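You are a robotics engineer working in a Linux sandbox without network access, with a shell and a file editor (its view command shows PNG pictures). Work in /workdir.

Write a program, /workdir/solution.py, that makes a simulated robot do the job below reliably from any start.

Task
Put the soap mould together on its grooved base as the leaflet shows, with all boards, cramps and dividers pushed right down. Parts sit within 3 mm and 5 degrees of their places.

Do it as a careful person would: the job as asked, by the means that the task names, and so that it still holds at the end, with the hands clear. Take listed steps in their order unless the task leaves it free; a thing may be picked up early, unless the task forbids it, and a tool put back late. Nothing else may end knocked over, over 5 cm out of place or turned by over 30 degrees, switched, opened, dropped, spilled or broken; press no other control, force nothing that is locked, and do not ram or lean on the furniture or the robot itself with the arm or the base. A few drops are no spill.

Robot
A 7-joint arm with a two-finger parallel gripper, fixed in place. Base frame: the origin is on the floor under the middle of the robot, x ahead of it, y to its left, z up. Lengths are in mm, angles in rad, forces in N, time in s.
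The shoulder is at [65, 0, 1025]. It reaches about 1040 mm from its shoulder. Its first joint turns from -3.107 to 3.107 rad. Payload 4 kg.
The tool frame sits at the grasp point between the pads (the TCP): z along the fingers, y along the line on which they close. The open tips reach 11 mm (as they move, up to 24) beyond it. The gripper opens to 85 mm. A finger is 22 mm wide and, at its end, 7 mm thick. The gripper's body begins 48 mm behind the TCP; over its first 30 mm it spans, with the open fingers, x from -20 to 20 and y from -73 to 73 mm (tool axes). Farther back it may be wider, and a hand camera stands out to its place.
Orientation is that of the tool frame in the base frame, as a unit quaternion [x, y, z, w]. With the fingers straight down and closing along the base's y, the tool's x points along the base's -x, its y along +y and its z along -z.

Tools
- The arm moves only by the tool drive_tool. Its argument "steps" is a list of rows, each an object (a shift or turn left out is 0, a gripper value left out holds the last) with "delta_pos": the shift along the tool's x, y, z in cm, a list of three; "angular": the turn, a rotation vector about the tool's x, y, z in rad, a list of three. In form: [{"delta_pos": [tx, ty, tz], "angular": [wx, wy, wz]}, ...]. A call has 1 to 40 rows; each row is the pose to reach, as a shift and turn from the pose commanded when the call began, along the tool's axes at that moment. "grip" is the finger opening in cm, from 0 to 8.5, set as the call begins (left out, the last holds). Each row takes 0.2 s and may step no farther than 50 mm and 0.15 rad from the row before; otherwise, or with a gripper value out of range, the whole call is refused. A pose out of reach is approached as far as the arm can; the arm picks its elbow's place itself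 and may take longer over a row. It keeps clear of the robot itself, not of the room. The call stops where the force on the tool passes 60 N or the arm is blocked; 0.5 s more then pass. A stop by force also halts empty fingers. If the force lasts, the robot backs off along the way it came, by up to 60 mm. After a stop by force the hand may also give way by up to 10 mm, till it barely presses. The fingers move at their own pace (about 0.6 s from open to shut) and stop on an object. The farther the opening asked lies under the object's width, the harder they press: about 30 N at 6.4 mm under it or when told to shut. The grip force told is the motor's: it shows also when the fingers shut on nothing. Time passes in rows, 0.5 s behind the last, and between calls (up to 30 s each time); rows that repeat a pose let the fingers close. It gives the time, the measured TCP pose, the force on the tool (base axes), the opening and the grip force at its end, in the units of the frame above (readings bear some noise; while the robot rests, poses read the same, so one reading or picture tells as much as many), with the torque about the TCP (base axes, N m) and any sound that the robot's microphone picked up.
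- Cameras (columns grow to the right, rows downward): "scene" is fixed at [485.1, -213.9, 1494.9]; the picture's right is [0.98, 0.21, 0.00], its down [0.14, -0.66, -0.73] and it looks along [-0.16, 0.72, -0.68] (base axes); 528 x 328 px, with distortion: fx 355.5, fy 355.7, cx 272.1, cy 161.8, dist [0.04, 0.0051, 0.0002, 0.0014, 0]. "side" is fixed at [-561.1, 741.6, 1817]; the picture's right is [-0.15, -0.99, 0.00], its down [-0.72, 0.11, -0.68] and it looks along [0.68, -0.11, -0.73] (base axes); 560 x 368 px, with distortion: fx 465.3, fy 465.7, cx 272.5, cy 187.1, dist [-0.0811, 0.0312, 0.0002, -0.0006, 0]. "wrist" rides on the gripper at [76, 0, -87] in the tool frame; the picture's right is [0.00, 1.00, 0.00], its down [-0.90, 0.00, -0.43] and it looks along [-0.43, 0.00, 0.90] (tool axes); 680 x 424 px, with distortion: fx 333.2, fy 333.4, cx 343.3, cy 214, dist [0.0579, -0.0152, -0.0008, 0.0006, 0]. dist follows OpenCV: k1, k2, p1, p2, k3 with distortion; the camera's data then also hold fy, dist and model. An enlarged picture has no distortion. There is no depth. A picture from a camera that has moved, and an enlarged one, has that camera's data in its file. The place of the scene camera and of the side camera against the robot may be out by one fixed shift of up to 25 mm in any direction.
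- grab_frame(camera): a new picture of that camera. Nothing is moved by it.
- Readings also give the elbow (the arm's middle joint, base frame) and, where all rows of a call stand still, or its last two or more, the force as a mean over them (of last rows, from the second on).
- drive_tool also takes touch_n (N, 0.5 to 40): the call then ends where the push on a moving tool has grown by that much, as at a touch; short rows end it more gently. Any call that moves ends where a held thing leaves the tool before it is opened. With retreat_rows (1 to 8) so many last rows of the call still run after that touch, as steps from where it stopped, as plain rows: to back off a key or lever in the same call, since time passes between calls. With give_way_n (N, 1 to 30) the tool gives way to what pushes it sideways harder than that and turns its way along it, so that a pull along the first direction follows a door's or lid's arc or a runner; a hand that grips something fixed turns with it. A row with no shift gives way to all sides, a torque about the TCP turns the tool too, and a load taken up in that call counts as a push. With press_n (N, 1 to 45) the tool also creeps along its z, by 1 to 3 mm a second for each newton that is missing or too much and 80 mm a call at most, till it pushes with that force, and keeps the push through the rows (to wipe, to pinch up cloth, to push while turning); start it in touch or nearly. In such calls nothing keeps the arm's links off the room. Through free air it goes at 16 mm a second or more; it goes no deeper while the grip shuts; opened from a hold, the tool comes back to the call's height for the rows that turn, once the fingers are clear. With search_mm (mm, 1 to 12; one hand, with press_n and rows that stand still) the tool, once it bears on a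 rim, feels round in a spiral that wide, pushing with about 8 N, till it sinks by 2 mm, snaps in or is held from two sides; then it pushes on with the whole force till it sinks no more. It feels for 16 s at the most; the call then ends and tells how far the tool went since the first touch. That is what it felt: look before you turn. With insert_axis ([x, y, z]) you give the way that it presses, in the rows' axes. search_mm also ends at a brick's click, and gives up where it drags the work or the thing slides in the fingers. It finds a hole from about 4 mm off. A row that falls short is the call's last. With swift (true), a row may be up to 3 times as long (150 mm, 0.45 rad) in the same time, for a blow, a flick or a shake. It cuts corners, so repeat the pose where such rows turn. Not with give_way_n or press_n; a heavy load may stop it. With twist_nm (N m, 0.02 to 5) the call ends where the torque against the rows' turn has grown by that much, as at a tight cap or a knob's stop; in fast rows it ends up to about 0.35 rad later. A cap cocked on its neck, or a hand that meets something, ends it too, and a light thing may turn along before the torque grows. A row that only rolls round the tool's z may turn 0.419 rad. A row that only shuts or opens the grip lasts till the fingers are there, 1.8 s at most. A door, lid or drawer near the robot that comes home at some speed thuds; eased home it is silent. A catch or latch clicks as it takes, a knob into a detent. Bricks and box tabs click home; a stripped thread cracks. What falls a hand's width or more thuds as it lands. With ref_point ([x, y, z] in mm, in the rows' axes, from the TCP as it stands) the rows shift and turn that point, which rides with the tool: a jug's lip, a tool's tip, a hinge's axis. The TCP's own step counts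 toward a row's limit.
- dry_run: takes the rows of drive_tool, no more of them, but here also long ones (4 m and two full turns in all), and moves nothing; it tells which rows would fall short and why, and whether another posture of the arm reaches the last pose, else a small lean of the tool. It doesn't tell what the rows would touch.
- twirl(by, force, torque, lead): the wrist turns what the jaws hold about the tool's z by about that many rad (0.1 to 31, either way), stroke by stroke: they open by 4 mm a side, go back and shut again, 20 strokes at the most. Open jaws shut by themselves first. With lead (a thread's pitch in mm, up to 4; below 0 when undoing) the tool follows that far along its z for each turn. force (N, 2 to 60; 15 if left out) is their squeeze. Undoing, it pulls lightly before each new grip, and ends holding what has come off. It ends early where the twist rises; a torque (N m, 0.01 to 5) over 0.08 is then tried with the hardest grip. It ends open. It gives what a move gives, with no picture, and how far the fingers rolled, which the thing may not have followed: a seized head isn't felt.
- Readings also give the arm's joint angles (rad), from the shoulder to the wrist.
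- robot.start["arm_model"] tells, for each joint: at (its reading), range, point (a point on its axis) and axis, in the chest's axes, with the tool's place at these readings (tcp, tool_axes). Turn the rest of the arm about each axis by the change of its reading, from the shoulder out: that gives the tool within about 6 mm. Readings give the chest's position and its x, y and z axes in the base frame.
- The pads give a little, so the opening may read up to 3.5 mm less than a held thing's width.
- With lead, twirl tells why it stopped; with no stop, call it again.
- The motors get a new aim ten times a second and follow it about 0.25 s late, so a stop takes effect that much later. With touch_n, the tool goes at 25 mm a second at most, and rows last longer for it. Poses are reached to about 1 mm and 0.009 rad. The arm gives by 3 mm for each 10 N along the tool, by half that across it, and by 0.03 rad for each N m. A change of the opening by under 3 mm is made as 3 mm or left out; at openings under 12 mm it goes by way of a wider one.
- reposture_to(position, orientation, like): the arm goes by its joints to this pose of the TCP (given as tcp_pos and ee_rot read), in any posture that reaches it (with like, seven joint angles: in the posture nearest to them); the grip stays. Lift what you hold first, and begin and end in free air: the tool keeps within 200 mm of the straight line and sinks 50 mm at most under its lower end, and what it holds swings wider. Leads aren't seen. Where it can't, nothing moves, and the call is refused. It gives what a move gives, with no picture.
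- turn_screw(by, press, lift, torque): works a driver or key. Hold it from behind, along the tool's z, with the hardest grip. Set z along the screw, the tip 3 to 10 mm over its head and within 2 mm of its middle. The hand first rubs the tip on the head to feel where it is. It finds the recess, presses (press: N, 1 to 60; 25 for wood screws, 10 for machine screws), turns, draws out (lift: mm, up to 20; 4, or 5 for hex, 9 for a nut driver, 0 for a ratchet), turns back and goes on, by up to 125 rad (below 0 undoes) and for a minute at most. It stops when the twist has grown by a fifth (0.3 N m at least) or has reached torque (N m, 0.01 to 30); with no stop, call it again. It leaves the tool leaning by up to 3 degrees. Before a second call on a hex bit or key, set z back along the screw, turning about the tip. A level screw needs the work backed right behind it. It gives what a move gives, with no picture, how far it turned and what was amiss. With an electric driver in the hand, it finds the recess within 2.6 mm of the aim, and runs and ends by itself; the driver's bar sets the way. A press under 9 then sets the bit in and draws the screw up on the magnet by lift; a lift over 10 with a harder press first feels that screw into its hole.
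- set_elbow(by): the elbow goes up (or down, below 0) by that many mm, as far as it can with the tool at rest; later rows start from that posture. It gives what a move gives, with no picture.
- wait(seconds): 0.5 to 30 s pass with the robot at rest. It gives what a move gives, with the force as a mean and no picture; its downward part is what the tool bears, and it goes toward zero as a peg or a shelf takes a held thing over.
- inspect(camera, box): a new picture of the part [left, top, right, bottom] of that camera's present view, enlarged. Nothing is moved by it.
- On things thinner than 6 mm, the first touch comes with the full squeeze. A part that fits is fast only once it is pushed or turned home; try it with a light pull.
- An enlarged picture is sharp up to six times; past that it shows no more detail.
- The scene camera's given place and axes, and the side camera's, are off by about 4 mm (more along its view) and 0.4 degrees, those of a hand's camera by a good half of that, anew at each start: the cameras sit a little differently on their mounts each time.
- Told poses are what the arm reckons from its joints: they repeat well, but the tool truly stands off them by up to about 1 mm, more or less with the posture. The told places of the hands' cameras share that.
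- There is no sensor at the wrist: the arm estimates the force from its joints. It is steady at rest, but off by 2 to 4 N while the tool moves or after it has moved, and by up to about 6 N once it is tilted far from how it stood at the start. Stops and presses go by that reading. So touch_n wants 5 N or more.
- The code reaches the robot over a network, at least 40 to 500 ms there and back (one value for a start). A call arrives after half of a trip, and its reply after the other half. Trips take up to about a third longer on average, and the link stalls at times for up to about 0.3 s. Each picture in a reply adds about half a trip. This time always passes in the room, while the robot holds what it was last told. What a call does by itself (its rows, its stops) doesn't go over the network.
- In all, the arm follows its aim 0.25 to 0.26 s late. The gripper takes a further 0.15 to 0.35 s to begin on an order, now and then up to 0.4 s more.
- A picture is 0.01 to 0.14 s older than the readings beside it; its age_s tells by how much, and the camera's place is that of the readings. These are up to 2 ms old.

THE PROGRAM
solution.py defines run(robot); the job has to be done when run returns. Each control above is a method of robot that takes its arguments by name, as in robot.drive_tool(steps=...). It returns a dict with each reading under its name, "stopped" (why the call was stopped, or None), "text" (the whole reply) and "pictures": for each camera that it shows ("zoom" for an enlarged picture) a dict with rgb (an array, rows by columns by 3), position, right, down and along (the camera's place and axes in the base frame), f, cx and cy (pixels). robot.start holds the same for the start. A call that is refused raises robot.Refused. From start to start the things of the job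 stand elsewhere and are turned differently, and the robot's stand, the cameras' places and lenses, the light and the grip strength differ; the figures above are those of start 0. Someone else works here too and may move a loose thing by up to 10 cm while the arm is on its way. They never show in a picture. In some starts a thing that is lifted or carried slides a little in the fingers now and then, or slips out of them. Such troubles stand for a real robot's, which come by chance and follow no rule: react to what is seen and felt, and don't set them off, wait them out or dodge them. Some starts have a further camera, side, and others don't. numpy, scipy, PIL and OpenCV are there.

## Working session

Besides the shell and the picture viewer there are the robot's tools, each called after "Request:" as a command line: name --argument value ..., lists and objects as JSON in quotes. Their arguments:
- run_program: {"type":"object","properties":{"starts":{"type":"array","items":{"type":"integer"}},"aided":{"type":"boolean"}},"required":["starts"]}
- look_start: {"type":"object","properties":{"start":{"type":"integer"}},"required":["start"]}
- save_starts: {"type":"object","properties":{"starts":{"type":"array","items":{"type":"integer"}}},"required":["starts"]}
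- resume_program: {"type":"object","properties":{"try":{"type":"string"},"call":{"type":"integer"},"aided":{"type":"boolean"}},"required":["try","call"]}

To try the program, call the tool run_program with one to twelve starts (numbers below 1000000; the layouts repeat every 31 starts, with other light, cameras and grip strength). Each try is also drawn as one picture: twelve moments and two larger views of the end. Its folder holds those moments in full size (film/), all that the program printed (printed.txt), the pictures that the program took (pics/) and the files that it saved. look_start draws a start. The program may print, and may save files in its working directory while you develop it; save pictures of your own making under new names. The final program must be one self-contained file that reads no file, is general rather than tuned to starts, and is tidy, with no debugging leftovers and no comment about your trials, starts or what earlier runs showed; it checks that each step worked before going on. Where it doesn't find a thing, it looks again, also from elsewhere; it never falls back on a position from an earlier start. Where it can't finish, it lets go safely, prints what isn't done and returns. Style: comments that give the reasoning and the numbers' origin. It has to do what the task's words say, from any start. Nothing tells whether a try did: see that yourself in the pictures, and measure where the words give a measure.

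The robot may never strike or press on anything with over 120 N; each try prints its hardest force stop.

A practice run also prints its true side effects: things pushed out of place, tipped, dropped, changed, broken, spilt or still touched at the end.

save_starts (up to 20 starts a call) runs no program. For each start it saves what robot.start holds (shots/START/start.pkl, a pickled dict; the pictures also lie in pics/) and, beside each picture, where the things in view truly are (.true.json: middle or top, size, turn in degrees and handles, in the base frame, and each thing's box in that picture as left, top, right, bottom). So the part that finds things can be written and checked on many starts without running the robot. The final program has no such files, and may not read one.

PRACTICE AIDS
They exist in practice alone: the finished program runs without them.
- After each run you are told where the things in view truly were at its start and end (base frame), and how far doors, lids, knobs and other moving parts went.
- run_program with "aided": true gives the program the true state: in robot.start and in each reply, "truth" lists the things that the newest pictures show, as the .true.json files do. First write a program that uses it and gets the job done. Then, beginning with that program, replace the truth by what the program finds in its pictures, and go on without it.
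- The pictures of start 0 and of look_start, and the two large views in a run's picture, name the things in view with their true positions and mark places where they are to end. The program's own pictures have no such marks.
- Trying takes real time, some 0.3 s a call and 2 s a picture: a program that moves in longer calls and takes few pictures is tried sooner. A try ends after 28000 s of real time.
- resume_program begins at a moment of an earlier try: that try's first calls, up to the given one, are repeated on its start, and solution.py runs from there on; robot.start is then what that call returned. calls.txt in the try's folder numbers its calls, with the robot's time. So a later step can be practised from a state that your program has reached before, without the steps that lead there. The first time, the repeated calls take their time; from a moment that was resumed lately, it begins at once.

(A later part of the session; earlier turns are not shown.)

```bash
cd /workdir && cat src/0_head.py src/a_poses.py src/b_shapes.py src/c_fit.py
```

```text
"""Puts the soap mould together on its grooved base, in the leaflet's order: the two long sides,
the two ends, the two cramps, the long divider and the three short ones.

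The kit's shapes are known, and every place comes from fitting their edges to pictures. The hand's
camera surveys the bench. Each part is then taken by its top, measured as it sits between the
fingers, lined up against its neighbours as they really sit, lowered in short strokes, and pressed
till it is seen to be right down. Whatever goes otherwise raises Trouble: the hand is freed, the
bench is surveyed anew, a part that has fallen is set up again, and the job goes on from there.
"""

import contextlib
import copy
import functools
import itertools

import cv2
import numpy as np
from scipy import ndimage
from scipy.spatial import cKDTree
from scipy.spatial.transform import Rotation


# ---------------------------------------------------------------------------------------------
# Poses: 4 x 4 matrices, in mm and rad
# ---------------------------------------------------------------------------------------------

def pose(axes, place):
    out = np.eye(4)
    out[:3, :3], out[:3, 3] = axes, place
    return out


def shift(x=0.0, y=0.0, z=0.0):
    return pose(np.eye(3), (x, y, z))


def turn(x=0.0, y=0.0, z=0.0):
    return pose(cv2.Rodrigues(np.array([x, y, z], float))[0], 0.0)


def offset(six):
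    """The pose for a shift and a rotation vector; `difference` is its inverse."""
    return shift(*six[:3]) @ turn(*six[3:])


def inverse(a):
    return pose(a[:3, :3].T, -a[:3, :3].T @ a[:3, 3])


def difference(a, b):
    """Shift and rotation vector that lead from pose a to pose b, in a's axes."""
    step = inverse(a) @ b
    return np.r_[step[:3, 3], Rotation.from_matrix(step[:3, :3]).as_rotvec()]


def carry(a, points):
    return np.asarray(points) @ a[:3, :3].T + a[:3, 3]


def heading(a):
    return np.arctan2(a[1, 0], a[0, 0])


def wrap(angle):
    return (angle + np.pi) % (2 * np.pi) - np.pi


HALF_TURN = turn(z=np.pi)


# ---------------------------------------------------------------------------------------------
# The kit
# ---------------------------------------------------------------------------------------------

ALL = (-999.0, 999.0)


def around(middle, width):
    return middle - width / 2, middle + width / 2


class Shape:
    """A block with square cuts, each given by its ranges in x, y and z.

    The origin is the middle of the underside; x runs along the block, y across it and z up.
    A board that is grooved on one face has that face toward +y.
    """

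    def __init__(self, name, size, cuts=(), one_sided=False):
        self.name, self.one_sided = name, one_sided
        self.core = self        # the block, from the top down, that fingers can hold
        self.length, self.width, self.height = size
        limits = [around(0, self.length), around(0, self.width), (0, self.height)]
        planes = [np.unique(np.clip([limits[a]] + [cut[a] for cut in cuts], *limits[a]))
                  for a in range(3)]
        middles = [(p[1:] + p[:-1]) / 2 for p in planes]
        solid = np.ones([len(m) for m in middles], bool)
        for cut in cuts:
            solid[np.ix_(*[(m > low) & (m < high) for m, (low, high) in zip(middles, cut)])] = False
        self.corners = np.array(list(itertools.product(*limits)))
        self.middle = self.corners.mean(0)
        self.feet = np.outer((1, -1), (self.length / 2, 0, 0))
        self.edges = np.array(list(self._creases(planes, solid)))
        self.boxes = np.array(list(self._boxes(planes, solid)))
        self.outline = np.concatenate([np.linspace(a, b, 2 + int(np.linalg.norm(b - a) / 4))
                                       for a, b in self.edges])

    def landmarks(self):
        """A few points on the longer edges, with the edges' directions and the outer faces that
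        they lie in, and a few points inside the shape."""
        points, along = [], []
        for first, last in self.edges[np.ptp(self.edges, axis=1).max(1) > 30]:
            count = int(np.ceil(np.sqrt(np.linalg.norm(last - first) / 6)))
            points += list(np.linspace(first, last, 2 * count + 1)[1::2])
            along += [last - first] * count
        points = np.array(points)
        outward = np.isclose(points, self.corners[-1]) * 1.0 - np.isclose(points, self.corners[0])
        inside = self.middle + lattice(x=(0.42, 0.21), z=(0.3, 0.3))[:, :3] * (self.length, 0, self.height)
        return points, np.array(along), outward, inside[[clearance(self, np.eye(4), [p]) <= 0 for p in inside]]

    @staticmethod
    def _creases(planes, solid):
        """A line of the grid is an edge where one or three of the four cells round it are solid."""
        for a, b, c in ((0, 1, 2), (1, 2, 0), (2, 0, 1)):
            cells = np.pad(solid, 1).transpose(a, b, c)
            for j, k in itertools.product(range(len(planes[b])), range(len(planes[c]))):
                creased = cells[:, j:j + 2, k:k + 2].sum((1, 2)) % 2
                for run in np.flatnonzero(np.diff(creased)).reshape(-1, 2):
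                    edge = np.empty((2, 3))
                    edge[:, a], edge[:, b], edge[:, c] = planes[a][run], planes[b][j], planes[c][k]
                    yield edge

    @staticmethod
    def _boxes(planes, solid):
        """A few boxes, each as large as it can be, that fill the shape."""
        solid = np.pad(solid, 1)
        left = solid.copy()
        while left.any():
            box = np.argwhere(left)[0] + [[0], [1]]
            for step in np.eye(6, dtype=int).reshape(6, 2, 3) * [[-1], [1]]:
                while solid[tuple(map(slice, *box + step))].all():
                    box += step
            left[tuple(map(slice, *box))] = False
            yield [[planes[a][corner[a] - 1] for a in range(3)] for corner in box]


# The kit's sizes, as measured in enlarged pictures. Every joint has about 1 mm of play.
SIDE_Y = 62.0           # the base's grooves, from its middle line
GROOVE_FLOOR = 15.0     # their floor, over the base's underside
END_X = 122.5           # the sides' upright grooves, from their middle
CRAMP_X = 147.0         # the sides' notches
NOTCH_FLOOR = 54.0      # their floor, over the side's underside
CRAMP_LEG = 24.0        # how far a cramp's legs reach under its bar
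CRAMP_SPAN = 139.0      # the room between them
SLOT_X = (-59.0, 0.0, 59.0)               # the long divider's slots
SLOT_DEPTH = 35.0
RACK_X = (-67.5, -22.5, 22.5, 67.5)       # the holder's slots
RACK_FLOOR = 8.0

BASE = Shape("base", (360, 176, 22),
             [(around(0, 327.4), around(s * SIDE_Y, 15), (GROOVE_FLOOR, 99)) for s in (-1, 1)])
SIDE = Shape("long side", (326, 14, 62),
             [(around(s * END_X, 15), (2, 99), ALL) for s in (-1, 1)]
             + [(around(s * CRAMP_X, 17), ALL, (NOTCH_FLOOR, 99)) for s in (-1, 1)], one_sided=True)
END = Shape("short end", (119, 14, 55), [(around(0, 5), (0, 99), ALL)], one_sided=True)
CRAMP = Shape("cramp", (169, 16, 44), [(around(0, CRAMP_SPAN), ALL, (-9, CRAMP_LEG))])
LONG = Shape("long divider", (243, 4, 70), [(around(x, 5), ALL, (SLOT_DEPTH - 0.5, 99)) for x in SLOT_X])
SHORT = Shape("short divider", (109, 4, 70), [(around(0, 5), ALL, (-9, SLOT_DEPTH + 0.5))])
HOLDER = Shape("holder", (180, 90, 30), [(around(x, 5), ALL, (RACK_FLOOR, 99)) for x in RACK_X])
CRAMP.core = Shape("bar of a cramp", (CRAMP.length, CRAMP.width, CRAMP.height - CRAMP_LEG))
DIVIDERS = (LONG, SHORT)
TIGHT = (CRAMP, LONG, SHORT)    # these drag in their joints with 5 to 20 N, both in and out

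LIMB = Shape("upper arm or forearm", (100, 100, 460))
PAD = Shape("finger pad", (22, 6.5, 37.5))
TIP_RADIUS = 4.0        # the corners of its tip are rounded, so the edges across them aren't there
PAD.edges = PAD.edges[(PAD.edges[:, 0, 2] == 0) | (PAD.edges[:, 0, 1] == PAD.edges[:, 1, 1])]


class Hand:
    """The gripper at some opening, as boxes in the tool frame."""

    def __init__(self, opening):
        pad = opening / 2
        # The tips swing on an arc, from 11 mm beyond the TCP when open to 24 mm when shut.
        self.tip = 24 - 13 * (opening / 85) ** 3
        finger = np.array([[(-11, pad, self.tip - 40), (11, pad + 8, self.tip)],
                           [(-11, pad, self.tip - 50), (11, pad + 15, self.tip - 17)],
                           [(-14, pad, self.tip - 60), (14, pad + 26, self.tip - 38)],
                           [(-20, pad, -90), (20, min(pad + 38, 73), self.tip - 48)],
                           [(-20, pad, -90), (20, min(pad + 55, 73), self.tip - 66)]])
        other = np.sort(finger * [1, -1, 1], axis=1)
        body, camera = [(-40, -45, -310), (40, 45, -70)], [(35, -48, -173), (101, 48, -100)]
        self.boxes = np.array([*finger, *other, body, camera])


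# ---------------------------------------------------------------------------------------------
# Measuring: the shapes' edges are fitted to the edges in the pictures
# ---------------------------------------------------------------------------------------------

class Link:
    """An uncertain pose: its estimate, what is expected of it and the expected error per axis."""

    def __init__(self, expected, spread=()):
        self.expect(expected, spread)

    def expect(self, expected, spread):
        self.value, self.expected = expected, expected
        self.spread = np.array(spread, float)


def spread(mm, rad):
    return (mm,) * 3 + (rad,) * 3


def chained(links):
    """The pose in the base frame behind each link of a chain."""
    return list(itertools.accumulate((link.value for link in links), np.matmul))


def clearance(shape, place, points):
    """How far the nearest of the points is from a shape at that place; below 0 if it is inside."""
    points = carry(inverse(place), points).T.copy()
    outside = np.maximum(shape.boxes[:, 0, :, None] - points, points - shape.boxes[:, 1, :, None])
    return outside.max(1).min(initial=99)


class Body:
    """A shape at the end of a chain of links, one of which is its own."""

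    def __init__(self, shape, links):
        self.shape, self.links, self.link = shape, links, links[-1]

    def attach(self, links, place, error, pivot=np.eye(4)):
        """Hangs the body on another chain. Its own link then moves it in the axes of the pivot."""
        self.link = Link(place @ pivot, error)
        self.links = links + [self.link, Link(inverse(pivot))]

    @property
    def pose(self):
        return chained(self.links)[-1]

    @property
    def corners(self):
        return carry(self.pose, self.shape.corners)

    @property
    def upright(self):
        return self.pose[2, 2] > np.cos(0.4)

    def hides(self, points, eye):
        """For each point, whether this body stands between it and the eye."""
        back = inverse(self.pose)
        points, eye = carry(back, points), carry(back, eye)
        enter, leave = 0.0, 1.0
        for axis in range(3):
            # Boxes are taken a hair smaller, so that an edge isn't hidden by its own faces.
            low, high = (self.shape.boxes[:, :, axis] + (0.03, -0.03)).T[:, :, None] - points[:, axis]
            ray = eye[axis] - points[:, axis] + 1e-9
            low, high = low / ray, high / ray
            enter = np.maximum(enter, np.minimum(low, high))
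            leave = np.minimum(leave, np.maximum(low, high))
        return (enter < leave).any(0)

    def overlaps(self, other):
        """Whether the line along this body's upper half runs into the other."""
        line = np.outer(np.linspace(-0.45, 0.45, 30), (self.shape.length, 0, 0))
        line[:, 2] = 0.8 * self.shape.height
        return clearance(other.shape, other.pose, carry(self.pose, line)) < 1.5


def camera_pose(picture):
    axes = np.column_stack([picture[name] for name in ("right", "down", "along")])
    return pose(Rotation.from_matrix(axes).as_matrix(), picture["position"])


class View:
    """A picture without its distortion, and the chain of links that leads to its camera."""

    def __init__(self, picture, links, screens=()):
        self.picture, self.links = picture, links
        self.f, self.middle = picture["f"], np.array([picture["cx"], picture["cy"]])
        self.image = np.asarray(picture["rgb"], np.float32)
        self.size = np.array(self.image.shape[1::-1])
        self.valid = np.ones(self.image.shape[:2], bool)
        if "dist" in picture:
            plain = np.array([[self.f, 0, self.middle[0]], [0, self.f, self.middle[1]], [0, 0, 1]])
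            lens = plain.copy()
            lens[1, 1] = picture["fy"]
            u, v = cv2.initUndistortRectifyMap(lens, np.array(picture["dist"], float), None, plain,
                                               tuple(self.size.tolist()), cv2.CV_32FC1)
            self.image = cv2.remap(self.image, u, v, cv2.INTER_CUBIC, borderMode=cv2.BORDER_REPLICATE)
            self.valid = (u >= 0) & (v >= 0) & (u <= self.size[0] - 1) & (v <= self.size[1] - 1)
        coarse = np.moveaxis(np.mgrid[2:self.size[0]:4, 2:self.size[1]:4], 0, -1)
        eye = self.pose[:3, 3]
        far, behind = eye + 3000 * self.rays(coarse.reshape(-1, 2)), np.zeros(coarse.shape[:2], np.float32)
        for screen in screens:
            behind[screen.hides(far, eye).reshape(behind.shape)] = 1
        self.valid &= cv2.resize(behind.T, tuple(self.size.tolist())) < 0.5
        self.valid = cv2.erode(self.valid.astype(np.uint8), np.ones((9, 9)), borderValue=0) > 0

    @property
    def pose(self):
        return chained(self.links)[-1]

    def project(self, points):
        """The pixels of points in the base frame, and their depths."""
        local = carry(inverse(self.pose), points)
        depth = np.maximum(local[..., 2], 1.0)
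        return self.f * local[..., :2] / depth[..., None] + self.middle, depth

    def rays(self, pixels):
        flat = (pixels - self.middle) / self.f
        return np.concatenate([flat, np.ones_like(flat[..., :1])], -1) @ self.pose[:3, :3].T

    def onto_level(self, pixels, z):
        """Where the pixels' rays meet the level plane at height z."""
        eye, rays = self.pose[:3, 3], self.rays(pixels)
        return eye + rays * (z - eye[2]) / np.minimum(rays[..., 2:], -1e-3)

    def cells(self, points):
        """The rows and columns of points; those outside fall on the picture's invalid rim."""
        pixels = np.clip(np.rint(self.project(points)[0]), 0, self.size - 1).astype(int)
        return pixels[..., 1], pixels[..., 0]

    def frames(self, points):
        return (abs(self.project(points)[0] / self.size - 0.5) < 0.5).all(-1)

    def without(self, bodies):
        """The same view with the edges of these bodies masked."""
        known, mask = Probes(self, bodies, (), 1), self.valid.astype(np.uint8)
        pieces = known.pixels[:, None] + known.span[:, None] * [[-0.7], [0.7]]
        cv2.polylines(mask, np.rint(pieces).astype(np.int32), False, 0, 3)
        masked = copy.copy(self)
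        masked.valid = mask > 0
        return masked

    def sees(self, points, bodies=()):
        """For each point, whether it is in the picture and hidden by neither hand nor bodies."""
        seen = self.valid[self.cells(points)]
        for body in bodies:
            seen[seen] = ~body.hides(points[seen], self.pose[:3, 3])
        return seen

    def colours(self, pixels):
        grid = pixels.reshape(len(pixels), -1, 2).astype(np.float32)
        out = cv2.remap(self.image, grid, None, cv2.INTER_LINEAR, borderMode=cv2.BORDER_REPLICATE)
        return out.reshape(pixels.shape[:-1] + (3,))

    def redness(self):
        """About -0.08 on the green bench, 0 on the white dividers and over 0.15 on all wood."""
        red, green, _ = cv2.split(cv2.GaussianBlur(self.image, (0, 0), 0.8))
        return (red - green) / (red + green + 8)

    def segments(self):
        """Straight lines in brightness and in hue (dark wood differs from the bench only in hue)."""
        planes = 16 * np.sqrt(self.image[..., 0].clip(0)), 100 + 400 * self.redness
        found = [cv2.createLineSegmentDetector().detect(plane.clip(0, 255).astype(np.uint8))[0]
                 for plane in planes]
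        return np.concatenate([np.zeros((0, 2, 2))]
                              + [lines.reshape(-1, 2, 2) for lines in found if lines is not None])

    def slopes(self):
        """How clearly an edge runs near each pixel (0 to 1), with its normal's angle doubled."""
        image = np.log(cv2.GaussianBlur(self.image, (0, 0), 0.7).clip(0) + 20)
        slope = cv2.Sobel(image, -1, 1, 0) / 8 + 1j * cv2.Sobel(image, -1, 0, 1) / 8
        doubled = ndimage.gaussian_filter((slope ** 2).sum(2), 1.3)
        return doubled / (abs(doubled) + 0.04 ** 2)


class Probes:
    """Short pieces of the bodies' visible edges in one view, each with the contrast across it."""

    PIECE = 12          # px; averaging along a piece brings out faint wood-on-wood edges in the grain
    SCATTER = 0.3       # px; the error of one piece
    ROUNDING = 0.15     # mm; that of a whole edge, since the real ones are rounded by half a millimetre

    def __init__(self, view, bodies, others, reach):
        self.view, self.bodies = view, bodies
        self._lay_out(list(bodies) + list(others))
        if len(self.owner):
            self._read_contrast(reach)

    def _lay_out(self, hiders):
        view = self.view
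        edges = np.concatenate([body.shape.edges for body in self.bodies])
        placed = np.concatenate([carry(body.pose, body.shape.edges) for body in self.bodies])
        owner = np.repeat(np.arange(len(self.bodies)), [len(b.shape.edges) for b in self.bodies])
        ends = view.project(placed)[0]
        count = np.linalg.norm(ends[:, 1] - ends[:, 0], axis=1) / self.PIECE
        count = np.clip(np.ceil(count), 1, 80).astype(int)
        edge = np.repeat(np.arange(len(edges)), count)
        index = np.arange(len(edge)) - np.repeat(np.cumsum(count) - count, count)

        def along(lines, part):
            share = ((index + part) / count[edge])[:, None]
            return lines[edge, 0] + (lines[edge, 1] - lines[edge, 0]) * share

        first, last = along(placed, 0.15), along(placed, 0.85)
        span = view.project(last)[0] - view.project(first)[0]
        length = np.linalg.norm(span, axis=1)
        keep = length > 2
        keep[keep] = view.sees(first[keep], hiders)
        keep[keep] = view.sees(last[keep], hiders)
        self.points, self.edge, self.owner = along(edges, 0.5)[keep], edge[keep], owner[edge[keep]]
        self.pixels, depth = view.project(along(placed, 0.5)[keep])
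        self.span, self.px_per_mm = span[keep], view.f / depth
        self.normal = self.span[:, ::-1] * [1, -1] / length[keep, None]
        # Shading shifts a whole edge alike, so a long edge doesn't count for all of its pieces.
        pieces = np.bincount(self.edge, minlength=1)[self.edge]
        self.weight = np.minimum(length[keep] / 7, 1) / (1 + pieces / 8)
        # Two edges under 2.5 px apart blur into one, which then tells little about either.
        a, b = cKDTree(self.pixels).query_pairs(self.PIECE, output_type="ndarray").T
        gap = self.pixels[a] - self.pixels[b]
        merged = ((self.edge[a] != self.edge[b])
                  & (abs((self.normal[a] * self.normal[b]).sum(1)) > 0.95)
                  & (abs((gap * self.normal[a]).sum(1)) < 2.5)
                  & (np.linalg.norm(gap, axis=1) < 1 + 0.5 * (length[keep][a] + length[keep][b])))
        self.weight[np.r_[a[merged], b[merged]]] *= 0.25
        self.certainty = 1 / (self.SCATTER ** 2 / self.weight + pieces * (self.ROUNDING * self.px_per_mm) ** 2)

    def _read_contrast(self, reach):
        self.radius = int(np.clip(reach * np.median(self.px_per_mm), 3, 110)) + 6
        across = np.arange(-self.radius, self.radius + 1.0)
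        grid = (self.pixels[:, None, None] + self.normal[:, None, None] * across[:, None, None]
                + self.span[:, None, None] * np.linspace(-0.5, 0.5, 7)[:, None])
        profile = self.view.colours(grid).mean(2)
        slope = np.linalg.norm(ndimage.gaussian_filter1d(profile, 0.8, 1, order=1), axis=2)
        # Broad slopes are soft shadows and grain. What is left is rated against the brightness
        # nearby, so that an edge in the arm's shadow counts like one in the light.
        sharp = slope - ndimage.grey_opening(slope, size=(1, 11))
        level = ndimage.uniform_filter1d(np.linalg.norm(profile, axis=2), 7, 1)
        ratio = (sharp / (1.5 + 0.02 * level)) ** 1.5
        self.contrast = ratio / (1 + ratio)
        left, mid, right = slope[:, :-2], slope[:, 1:-1], slope[:, 2:]
        peaks = np.where((mid > left) & (mid >= right), self.contrast[:, 1:-1], 0)
        places = across[1:-1] + np.clip((right - left) / (4 * mid - 2 * (left + right) + 1e-6), -1, 1)
        best = np.argsort(-peaks, axis=1)[:, :6]
        self.peak_at = np.take_along_axis(places, best, 1)
        self.peak_contrast = np.take_along_axis(peaks, best, 1)

    def follow(self):
        """Each piece as things now stand: its place, how far it has moved across itself in the
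        picture (px), and how that changes as it moves in the base frame."""
        poses = np.array([body.pose for body in self.bodies])[self.owner]
        places = np.einsum("nij,nj->ni", poses[:, :3, :3], self.points) + poses[:, :3, 3]
        pixels, depth = self.view.project(places)
        moved = ((pixels - self.pixels) * self.normal).sum(1)
        inward = -((pixels - self.view.middle) * self.normal).sum(1)
        gain = np.c_[self.view.f * self.normal, inward] / depth[:, None]
        return places, moved, gain @ self.view.pose[:3, :3].T

    def jacobian(self, links):
        places, _, gain = self.follow()
        out = np.zeros((len(places), len(links), 6))
        chains = [(body.links, self.owner == i, 1) for i, body in enumerate(self.bodies)]
        for chain, rows, sign in chains + [(self.view.links, self.owner >= 0, -1)]:
            for link, at in zip(chain, chained(chain)):
                if link in links:
                    lever = np.cross(places[rows] - at[:3, 3], gain[rows])
                    out[rows, links.index(link)] += sign * np.c_[gain[rows] @ at[:3, :3],
                                                                 lever @ at[:3, :3]]
        return out.reshape(len(places), -1)

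    def match(self, mm):
        """For each piece, the way to the likeliest edge within about that many mm, and its trust."""
        misses = self.peak_at - self.follow()[1][:, None]
        width = np.maximum(mm * self.px_per_mm, 0.8)[:, None]
        trust = self.peak_contrast * np.exp(-0.5 * (misses / width) ** 2)
        best = np.arange(len(misses)), trust.argmax(1)
        return misses[best], trust[best]


def probe(views, bodies, others, reach):
    sets = (Probes(view, bodies, others, reach) for view in views)
    return [probes for probes in sets if len(probes.owner)]


def fit(views, bodies, links, others=(), reach=1.5):
    """Adjusts the links so that the bodies' edges meet those in the views, from up to about
    `reach` mm off. `others` only hide."""
    prior = np.concatenate([link.spread for link in links]) ** -2.0
    for widths in (np.geomspace(reach, 0.4, 5), (0.4, 0.3, 0.2, 0.2)):
        sets = probe(views, bodies, others, 2.5 * widths[0])
        jacobians = [probes.jacobian(links) for probes in sets]
        for width in widths:
            normal = np.diag(prior)
            pull = prior * np.concatenate([difference(link.value, link.expected) for link in links])
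            for probes, jacobian in zip(sets, jacobians):
                miss, trust = probes.match(width)
                weighted = jacobian.T * (trust * probes.certainty)
                normal += weighted @ jacobian
                pull += weighted @ miss
            for link, step in zip(links, np.linalg.solve(normal, pull).reshape(-1, 6)):
                link.value = link.value @ offset(step)


def search(views, bodies, link, steps, others=()):
    """Which of the link's steps (rows of six) lays the bodies' edges on the most contrast, and by
    how many edge pieces' worth it beats staying. This gets past the neighbouring edges on which
    a fit from farther off would catch."""
    size = max(body.shape.length for body in bodies) / 2
    reach = abs(steps[:, :3]).max() * 1.4 + abs(steps[:, 3:]).max() * size
    score = -1e-3 * np.linalg.norm(steps * spread(1, size), axis=1)     # the shortest in a tie
    for probes in probe(views, bodies, others, reach):
        contrast = np.pad(probes.contrast * probes.weight[:, None], ((0, 0), (1, 1)))
        for gain, row in zip(probes.jacobian([link]), contrast):
            score += row.take((steps @ gain + probes.radius + 1.5).astype(int), mode="clip")
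            score -= row[probes.radius + 1]
    return steps[score.argmax()], score.max()


def lattice(**axes):
    """All steps on a grid; each named axis is given as (limit, spacing)."""
    ranges = []
    for name in ("x", "y", "z", "roll", "pitch", "yaw"):
        limit, spacing = axes.get(name, (0, 1))
        count = int(round(limit / spacing))
        ranges.append(np.arange(-count, count + 1) * spacing)
    return np.stack(np.meshgrid(*ranges), -1).reshape(-1, 6)


def support(views, bodies, others=(), mm=0.4):
    """How well the bodies' visible edges show in the views (0 to 1), and how many pieces are visible."""
    found = total = 0.0
    for probes in probe(views, bodies, others, 2 * mm):
        found += (probes.match(mm)[1] * probes.weight).sum()
        total += probes.weight.sum()
    return found / max(total, 1.0), total
```

```bash
cd /workdir && sed -n 68,165p src/f_bench.py; cat dev/pic.py
```

```text
    def but(self, *bodies):
        """All known bodies but these."""
        known = self.mould + self.loose + [self.holder, self.held]
        return [body for body in known if body and body not in bodies]

    def settle(self, seat, part):
        """Takes a part to be right down in a seat, wherever it has wandered within its play."""
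        wandered = difference(self.base.pose @ seat.place, part.pose) * (1, 1, 0, 0, 0, 1)
        part.attach(self.base.links, seat.place @ offset(wandered), SEATED)
        seat.part, self.loose = part, [other for other in self.loose if other is not part]

    def lay(self, part, place):
        """Takes a part to lie anyhow at a place. Its link's axes are the bench's own."""
        part.attach([self.top], inverse(self.top.value) @ place, FALLEN, pose(place[:3, :3].T, part.shape.middle))
        self.fallen.add(part)
        return part

    def take(self, part, grasp):
        """Takes a part to be held. The pads square it up crosswise, and leave it as it is between them."""
        planned = inverse(grasp.tool) @ grasp.pivot
        within = difference(planned, inverse(self.arm.pose) @ part.pose @ grasp.pivot) * (1, 0, 1, 0, 1, 0)
        part.attach([self.hand], planned @ offset(within) @ inverse(grasp.pivot), HELD, grasp.pivot)
        self.loose.remove(part)
        self.held = part

    def open_seats(self, shape):
        return [seat for seat in self.seats if seat.shape is shape and not seat.part]

    def seat_under(self, part):
        """The open seat that a part has already entered, if any."""
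        return next((seat for seat in self.open_seats(part.shape) if seat.takes(self.base, part)), None)

    def on_base(self, part):
        points = carry(part.pose, part.shape.outline) * (1, 1, 0) + (0, 0, self.level + 8)
        return clearance(BASE, self.base.pose, points) < -3

    def next_parts(self, shape):
        """The loose parts to go on with, for seats of this shape. Any that has fallen onto the base
        or against something comes first, from the top down; one that lies flat can wait for room."""
        parts = [part for part in self.loose if part.shape is shape]
        urgent = [part for part in self.fallen.intersection(self.loose)
                  if (part in parts or self.on_base(part) and not self.seat_under(part))
                  and part.corners[:, 2].max() > self.level + part.shape.width + 4]
        if urgent:
            return [max(urgent, key=lambda part: (not self.seat_under(part), part.corners[:, 2].mean()))]
        return [part for part in parts if part.upright] or parts

    def straddled(self, part):
        """Whether the open fingers stand on both sides of a part."""
        return clearance(part.shape, part.pose, [carry(self.arm.pose, (0, 0, Hand(self.arm.opening).tip - 2))]) < 3

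    def tool_for(self, place):
        """The tool's pose that brings the held part to a place."""
        return place @ inverse(chained(self.held.links[1:])[-1])

    def look(self):
        picture = self.arm.robot.grab_frame(camera="wrist")["pictures"]["wrist"]
        # The camera's told place is finer than the reading of the tool's pose.
        self.hand.value = self.arm.pose = camera_pose(picture) @ inverse(self.mount.expected)
        return View(picture, [Link(self.arm.pose, POSTURE), self.mount], [self.arm.hand])

    def enlarge(self, whole, points, times):
        """The part of a view round these points, enlarged by so many times at the most."""
        pixels = whole.project(points)[0]
        share = np.clip((np.ptp(pixels, axis=0) / whole.size).max(), 1 / times, 1)
        half = (whole.size * share / 2).astype(int)
        middle = np.clip((pixels.min(0) + pixels.max(0)) // 2, half, whole.size - half).astype(int)
        camera, screens = ("scene", self.arm.limbs) if whole is self.scene else ("wrist", [self.arm.hand])
        reply = self.arm.robot.inspect(camera=camera, box=np.r_[middle - half, middle + half].tolist())
        picture = reply["pictures"]["zoom"]
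        aside = Link(inverse(camera_pose(whole.picture)) @ camera_pose(picture))
        return View(picture, whole.links + [aside], screens)

    # -- Surveys ------------------------------------------------------------------------------

    def view_from(self, bearing, distance, height, yaw=0.0, pitch=LOOK_DOWN):
        """A view from so far round from the shoulder, so far out and at least so high over it."""
        arm = self.arm
        z = arm.shoulder[2] + max(height, self.clear_height)
        with contextlib.suppress(OutOfReach):       # a view from near there does as well
            if arm.pose[2, 3] < z - 50:
                arm.swing(shift(z=z - 30 - arm.pose[2, 3]) @ arm.pose)
            arm.untwist()
            arm.swing(arm.from_polar(bearing, distance, z, yaw, 0, pitch), opening=None if self.scene else 85)
        return self.look()

    def look_round(self, *bodies):
        """Enlarged views of some bodies from their left and right, and by the fixed camera."""
        corners = np.concatenate([body.corners for body in bodies])
        bearing, distance = self.arm.polar(shift(*corners.mean(0)) @ DOWN)[:2]
        frame = corners + 25 * np.sign(corners - corners.mean(0))
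        views = [self.enlarge(self.view_from(bearing + aside / distance, distance - 90, -50), frame, 3)
                 for aside in (130, -130)]
        return views + [self.enlarge(self.scene, frame, 6)]

    def survey(self):
        """Finds the base and the parts. A view covers about 600 by 300 mm, so two arcs
        of them cover the arm's reach; if something is missing, more views are taken."""
from viz import *
import glob,os
S={s.name:s for s in (BASE,SIDE,END,CRAMP,LONG,SHORT,HOLDER)}
class Run:
    def __init__(s,d):
        s.d='runs/'+d; s.start,s.REC,s.FITS=pickle.load(open(s.d+'/rec.pkl','rb'))
        s.FILES=sorted([f for f in glob.glob(s.d+'/pics/*.png') if '/000_' not in f],key=lambda f:int(os.path.basename(f).split('_')[0]))
    def picture(s,n):
        c,P=list(s.REC[n-1][2]['pictures'].items())[0]; P=dict(P)
        P['rgb']=cv2.imread(s.FILES[sum(1 for r in s.REC[:n] if r[2].get('pictures'))-1])[...,::-1]; return P
    def arm(s,n):
        import types
        a=Arm(types.SimpleNamespace(start=s.start)); a._read([r[2] for r in s.REC[:n] if 'tcp_pos' in r[2]][-1]); return a
    def view(s,n):
        f=[x for x in s.FITS if x[0]==n]; a=s.arm(n); P=s.picture(n)
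        return View(P,[Link(f[-1][1] if f else camera_pose(P),POSTURE)],a.limbs if s.REC[n-1][1]['camera']=='scene' else [a.hand])
    def bodies(s,n,k=-1):
        return [Body(S[a],[Link(p,POSTURE)]) for a,p in [x for x in s.FITS if x[0]==n][k][2]]
    def truth(s,n): return [(t['name'],np.round(t['centre'],1)) for t in s.REC[n-1][2].get('truth') or []]
```

```bash
cd /workdir && cat src/h_job.py | head -420
```

```text
# ---------------------------------------------------------------------------------------------
# The job
# ---------------------------------------------------------------------------------------------

HEADROOM = 40.0     # mm between what travels and what stands; a held part may sag by 25 of them
HOVER = 3.0         # mm; a part's foot over a gate while it is lined up
TOUCH = 10.0        # N; well over the error in the arm's force
PUSH = 25.0         # N; the most that one stroke may add
PRESS = 45.0        # N; the stiffest fits need that much
ATTEMPTS = 15       # fresh starts after trouble: more than one for each of the ten parts
RIGHT_DOWN = 1.8    # mm; the task allows 3, and heights are seen to about 1


class Fitting:
    """Brings the held part down into its seat, by sight and by touch.

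    The joints have 1 mm of play, and their eased edges take a part from about 1.3 mm off. A
    corner that catches turns the part between the pads before the arm feels it, so the part
    passes each gate in a short stroke with a look behind it.
    """

    def __init__(self, bench, seat, grasp):
        self.bench, self.arm, self.part, self.seat = bench, bench.arm, bench.held, seat
        self.roll = grasp.roll_at(self.arm, seat.aim(bench.base, seat.gates[0] + 8))
        self.bias = np.eye(4)

    def see(self):
        views = self.bench.look_at(self.part)
        self.bench.see_held(views)
        self.bench.see_mould(views)

    def aim(self, z):
        """The part's pose with its foot at height z. A cramp's legs would wedge in the notches,
        so they go over the sides 4 mm beside them."""
        aside = 4 * (self.seat.shape is CRAMP and z > self.seat.gates[1] + 8)
        return self.seat.aim(self.bench.base, z) @ self.bias @ shift(y=aside) @ turn(x=self.roll)

    def heights(self):
        return carry(inverse(self.bench.base.pose) @ self.part.pose, self.part.shape.feet)[:, 2]

    def line_up(self, z):
        """Each move ends up to a millimetre off at the corners, so it takes turns of moving and
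        looking till one falls well. The drag of a joint bends the arm aside by a millimetre more,
        so a part that drags is lined up with the push kept on."""
        feet, trim, limit = self.part.shape.feet, np.zeros(6), np.array(spread(1.0, 0.006))
        bend = self.arm.aim @ inverse(self.arm.pose) if self.arm.lag > 1.5 else np.eye(4)
        for turns in range(10):
            miss = inverse(self.aim(z)) @ self.part.pose
            if (abs(carry(miss, feet) - feet) < np.multiply((0.35, 0.4, 1.2), 1 + 0.13 * turns)).all():
                return
            if turns:
                trim = np.clip(trim + 0.6 * difference(miss, np.eye(4)) * (1, 1, 1, 0, 1, 1), -limit, limit)
            # Rocking the part a little about its foot makes the arm's steps fall differently.
            rock = turn(x=0.006 * np.sin(2.4 * turns))
            self.arm.straight(bend @ self.bench.tool_for(self.aim(z) @ offset(trim) @ rock), 12)
            if turns % 5 == 0:
                self.see()
            else:
                self.bench.look()

    def stroke(self, z):
        """Straight down, just as the part is lined up."""
        self.arm.straight(shift(z=z - self.heights().mean()) @ self.arm.aim, 4, PUSH)

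    def sink(self, z, lag=np.inf):
        """Tells whether the part got down to height z. One that drags is held up by a share of
        each stroke, and so gets more of them, as long as it stays level and within that lag."""
        for _ in range(4 if self.part.shape in DIVIDERS else 1):
            self.stroke(z)
            self.see()
            if self.heights().max() < z + 2.5 or np.ptp(self.heights()) > 3.5 or self.arm.lag > lag:
                break
        return self.heights().max() < z + 4

    def pass_gate(self, gate):
        arm, through = self.arm, max(gate - 8, self.seat.release)
        z = back = gate + HOVER
        lag, inward = np.inf, 0.0
        if gate < self.seat.gates[0]:
            # The part drags by now. Lifted, it would take others along; pushed, it drifts off from the robot.
            self.sink(z)
            z, back, lag = self.heights().mean(), gate + 0.5, arm.lag
            inward = -np.cos(heading(self.part.pose) - arm.polar(arm.pose)[0])
        self.bias = shift(0.25 * inward)
        for tries, across in enumerate((0, 0.8, -0.8, 0, 0), 1):
            self.line_up(z)
            self.bias = np.eye(4)
            if self.part.shape is CRAMP and gate < RIM:
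                return self.stroke(self.seat.release)
            tool = self.bench.tool_for(self.aim(through))
            if clearance(Hand(arm.opening), tool, obstacles(self.bench.mould, tool[:3, 3])) < -1.5:
                raise Trouble(f"the {self.part.shape.name} has slid too deep between the fingers")
            if self.sink(through, lag + 4 * tries):
                return
            # Lifting frees a corner that has caught. The next try keeps a little farther from it.
            self.bias = shift(0.6 * inward + np.clip(np.diff(self.heights())[0] / 4, -0.7, 0.7), across)
            arm.straight(shift(z=arm.lag + 2) @ arm.aim, 4)
            z = back
        raise Trouble(f"the {self.part.shape.name} doesn't go down")

    def insert(self):
        self.see()
        for gate in self.seat.gates:
            if self.heights().max() > gate - 4:
                self.pass_gate(gate)
        if self.seat.release < self.seat.gates[-1] - 8:
            self.stroke(self.seat.release - 4)


class Job:
    def __init__(self, robot):
        self.arm = Arm(robot)
        self.steps = leaflet()
        self.bench = Bench(self.arm, sum(self.steps, []))
        self.grasp = None       # on a part that has been found to be held and may have been lifted
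        self.trouble = None     # the latest

    def travel(self, goal, opening=None):
        """Draws the hand up slowly out of where it is, and goes over all things to the goal."""
        arm, bench = self.arm, self.bench
        lead = arm.line(shift(z=30) @ arm.aim, 10.5)
        stops = [lead[-1], goal]
        if max(stop[2, 2] for stop in stops) > -np.cos(0.7):
            # From one steep lean to another the wrist might flip, so the hand is righted in between.
            stops[1:1] = [arm.from_polar(*arm.polar(stop)[:4]) for stop in stops]
        points = carry(inverse(bench.hand.value), bench.held.corners) if bench.held else [(0, 0, Hand(0).tip)]
        hang = max(tool[2, 3] - carry(tool, points)[:, 2].min() for tool in arm.route(lead[-1], stops))
        stops = [shift(z=max(bench.highest + HEADROOM + hang - stop[2, 3], 0)) @ stop for stop in stops]
        if bench.held:
            arm.swing(*stops, goal, lead=lead)
        else:
            arm.swing(stops[0], lead=lead)
            arm.untwist()
            arm.swing(*stops[1:], goal, opening=opening)

    def pick(self, part, grasp):
        arm, bench = self.arm, self.bench

        def tool(off):
            return grasp.drawn_out(part.pose, off) @ grasp.at_pick(arm, part.pose)[0]

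        bench.failed.append(tool(0))
        if bench.straddled(part):
            arm.straight(tool(0), 4)
        else:
            self.travel(shift(z=50) @ tool(grasp.depth + 22), grasp.at_pick(arm, part.pose)[1])
            bench.see_part(part)
            arm.swing(tool(grasp.depth + 8))
            bench.see_part(part)
            if arm.straight(tool(0), 4, TOUCH) and difference(arm.pose, tool(0))[2] > 2 + 0.3 * grasp.depth:
                raise Trouble(f"the fingers met something beside the {part.shape.name}")
            bench.see_part(part)
        arm.set_opening(0)
        bench.take(part, grasp)
        bench.see_held(bench.look_at(part))
        bench.failed.pop()
        self.grasp = grasp

    def let_go(self):
        """Opens the fingers on a part that rests on something, and tells where it does."""
        arm, bench = self.arm, self.bench
        arm.ease_off()
        bench.look()
        part, bench.held, self.grasp = bench.held, None, None
        bench.loose.append(bench.lay(part, part.pose))
        arm.set_opening(arm.opening + 1 + 2 * GAP)
        return part

    def draw_back(self):
        self.arm.straight(self.arm.aim @ shift(z=-45), 8)

    def set_down(self, place, anyhow=False):
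        """Lowers the held part into a pose till it touches, and lets go."""
        arm, bench, part = self.arm, self.bench, self.bench.held
        over = shift(z=bench.level + OVERHEAD - carry(place, part.shape.corners)[:, 2].min()) @ place
        self.travel(bench.tool_for(over))
        for _ in range(2):
            with contextlib.suppress(*[Trouble] * anyhow):
                bench.see_held(bench.look_at(part))
                arm.straight(bench.tool_for(over), 12)
        if not (arm.straight(shift(z=8 - OVERHEAD) @ arm.aim, 5, TOUCH) or arm.straight(shift(z=-40) @ arm.aim, 1.5, 6)):
            raise Trouble(f"the {part.shape.name} doesn't touch the bench")
        if arm.empty:
            raise Trouble(f"the {part.shape.name} is not in the fingers")
        self.let_go()
        # A divider is too thin to stand alone, so the open fingers stay by it and change their hold there.
        if not (part.shape in DIVIDERS and part.upright):
            self.draw_back()

    def put(self, seat):
        arm, bench = self.arm, self.bench
        entered = seat.takes(bench.base, bench.held)
        fitting = Fitting(bench, seat, self.grasp)
        if not entered:
            self.travel(bench.tool_for(fitting.aim(seat.gates[0] + HEADROOM)))
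        fitting.insert()
        part = self.let_go()
        if seat.release > seat.floor:
            self.press(seat, part)
        else:
            bench.settle(seat, part)
            arm.straight(shift(z=70) @ arm.aim, 12)

    def pointing(self, point, yaw):
        """The tool's pose with the tips of the shut fingers at a point."""
        tool = shift(*point) @ turn(z=yaw) @ DOWN @ shift(z=-Hand(0).tip)
        return self.arm.lean(tool, shift(*point) @ turn(z=self.arm.polar(tool)[0] + np.pi / 2))[1] @ tool

    def drag(self, part, way):
        """Sets the shut fingers on a lying part, over its middle so that it doesn't tip, and draws
        it along: their rubber holds it better than the bench does."""
        arm = self.arm
        middle = carry(part.pose, (0, 0, part.shape.height - part.shape.core.height / 2))
        tool = self.pointing(middle + (0, 0, 45), arm.polar(shift(*middle) @ DOWN)[0])
        self.travel(tool, 0)
        if arm.straight(shift(z=-60) @ arm.aim, 2, touch=6):
            arm.drive(arm.line(shift(*way) @ arm.aim, 8), press_n=TOUCH, insert_axis=(-arm.aim[2, :3]).tolist())
        self.draw_back()

    def press(self, seat, part, toward=0.0):
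        """Pushes a part right down with the tips of the shut fingers, set aslant on its top at
        some share of the way from its middle toward its end."""
        arm, x = self.arm, toward * part.shape.length / 2
        if part.shape not in TIGHT:     # between the dividers, which stand 15 mm over a board
            x = np.copysign(30 if abs(x) < 65 else 100, x)
        over = carry(part.pose, (x, 0, part.shape.height + 12))
        self.bench.settle(seat, part)
        tool = self.pointing(over, heading(arm.pose) - 0.5 * np.sign(arm.joints[6]))
        if arm.pose[2, 3] < tool[2, 3]:
            arm.straight(shift(z=tool[2, 3] - arm.pose[2, 3]) @ arm.aim, 10)
        arm.swing(tool, opening=0)
        way = over[2] - part.pose[2, 3] - part.shape.height
        arm.straight(shift(z=-way - GIVE * PRESS) @ arm.aim, 5, touch=40)
        arm.straight(shift(z=30) @ tool, 15)

    def inspect(self, seats, look):
        """Sees that the parts in these seats are right down, and presses any that isn't."""
        bench = self.bench
        for _ in range(2 + len(seats)):
            views = look(*[seat.part for seat in seats])
            bench.see_mould(views)
            proud = {seat: bench.see_seated(views, seat) for seat in seats}
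            seat = max(seats, key=lambda seat: proud[seat].max())
            ends = proud[seat]
            if ends.max() < RIGHT_DOWN:
                return
            self.press(seat, seat.part, 0.7 * np.clip((ends[0] - ends[1]) / ends.max(), -1, 1))
        raise Trouble(f"the {seat.shape.name} doesn't stay down")

    def turn_up(self, part):
        """Brings a fallen part a step nearer to standing."""
        if plan := choose_turn(self.bench, part):
            self.pick(part, plan[0])
            self.set_down(plan[1])
        else:
            self.drag(part, choose_drag(self.bench, part))
            self.bench.survey()

    def advance(self, seats):
        """Does the next thing toward filling these seats."""
        bench, shape = self.bench, seats[0].shape
        if not (parts := bench.next_parts(shape)):
            raise Trouble(f"a {shape.name} is not to be found")
        part, seat = parts[0], bench.seat_under(parts[0])
        if not (part.upright and part.shape is shape):
            return self.turn_up(part)
        if seat and carry(inverse(bench.base.pose) @ part.pose, shape.feet)[:, 2].max() < seat.gates[-1] - 2:
            self.press(seat, part)
        else:
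            seat, part, grasp, seat.place = choose(bench, [seat] if seat else seats, parts)
            self.pick(part, grasp)
            self.put(seat)
        self.inspect([seat], bench.look_at)

    def assemble(self):
        self.bench.survey()
        for step in self.steps:
            for moves in itertools.count():
                if not (seats := self.bench.open_seats(step[0].shape)):
                    break
                if moves == 5 * len(step):      # enough for every part to be set up first
                    raise Trouble(f"a {step[0].shape.name} can't be set up")
                self.advance(seats)
        self.inspect(self.bench.seats, self.bench.look_round)

    def free_hand(self):
        """Leaves a held part where it rests or sticks; one that hangs free is set down."""
        arm, bench = self.arm, self.bench
        arm.drive([arm.aim] * 3)        # fingers that have just lost a part need that long to shut
        if arm.empty:
            bench.held = self.grasp = None
        if bench.held:
            bench.look()
            if self.grasp and not bench.seat_under(bench.held):
                self.grasp.tool = bench.tool_for(np.eye(4))
                plan = choose_rest(bench, bench.held, [(0, self.grasp)], 3 * HOPELESS, on_end=HOPELESS)
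                return self.set_down(plan[1] if plan else bench.held.pose, anyhow=True)
            self.let_go()
        self.draw_back()

    def withdraw(self):
        self.arm.swing(shift(z=100) @ self.arm.pose)

    def succeeds(self, *actions):
        try:
            for action in actions:
                action()
        except (Trouble, self.arm.robot.Refused) as trouble:
            self.trouble = trouble
            return False
        return True

    def work(self):
        """After any trouble the hand is freed, and the job is taken up from a fresh survey."""
        done = self.succeeds(self.assemble) or any(self.succeeds(self.free_hand, self.assemble) for _ in range(ATTEMPTS))
        if not done:
            any(self.succeeds(self.free_hand) for _ in range(3))
            left = [seat.shape.name for seat in self.bench.seats if not seat.part]
            print(f"The mould is not finished: {self.trouble}. Parts not in place: {', '.join(left) or 'none'}.")
        self.succeeds(self.withdraw)


def run(robot):
    Job(robot).work()
```

```bash
cd /workdir && cat src/h_job.py | tail -n +421; ls runs/040_start110 | head -40; sed -n 238,282p runs/040_start110/calls.txt | cut -c1-120
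```

```text
calls.txt
film
film.png
ground.pkl
log.txt
pics
printed.txt
rec.pkl
solution.py
state_203.pkl
state_244.pkl
state_278.pkl
state_310.pkl
state_342.pkl
state_374.pkl
state_406.pkl
state_440.pkl
state_472.pkl
state_504.pkl
state_536.pkl
state_568.pkl
state_600.pkl
state_633.pkl
state_666.pkl
238 301.2 s inspect
239 303.1 s drive_tool
240 303.2 s grab_frame
241 303.3 s inspect
242 304.7 s drive_tool
243 305.9 s drive_tool
244 307.7 s drive_tool
245 309.9 s drive_tool
246 313.5 s drive_tool
247 313.6 s grab_frame
248 315.9 s drive_tool
249 316.0 s grab_frame
250 318.5 s drive_tool
251 318.6 s grab_frame
252 322.0 s reposture_to
253 324.2 s drive_tool
254 324.3 s grab_frame
255 326.8 s drive_tool
256 326.9 s grab_frame
257 329.7 s drive_tool
258 329.8 s grab_frame
259 332.7 s drive_tool
260 332.8 s grab_frame
261 335.7 s drive_tool
262 335.8 s grab_frame
263 348.0 s drive_tool
264 348.1 s grab_frame
265 351.0 s drive_tool
266 351.1 s grab_frame
267 353.8 s drive_tool
268 353.9 s grab_frame
269 356.6 s drive_tool
270 356.7 s grab_frame
271 359.6 s drive_tool
272 359.7 s grab_frame
273 362.2 s drive_tool
274 362.3 s grab_frame
275 365.6 s drive_tool
276 365.7 s grab_frame
277 378.5 s drive_tool
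278 380.3 s drive_tool
279 384.1 s drive_tool
280 384.2 s grab_frame
281 386.5 s drive_tool
282 386.6 s grab_frame
```

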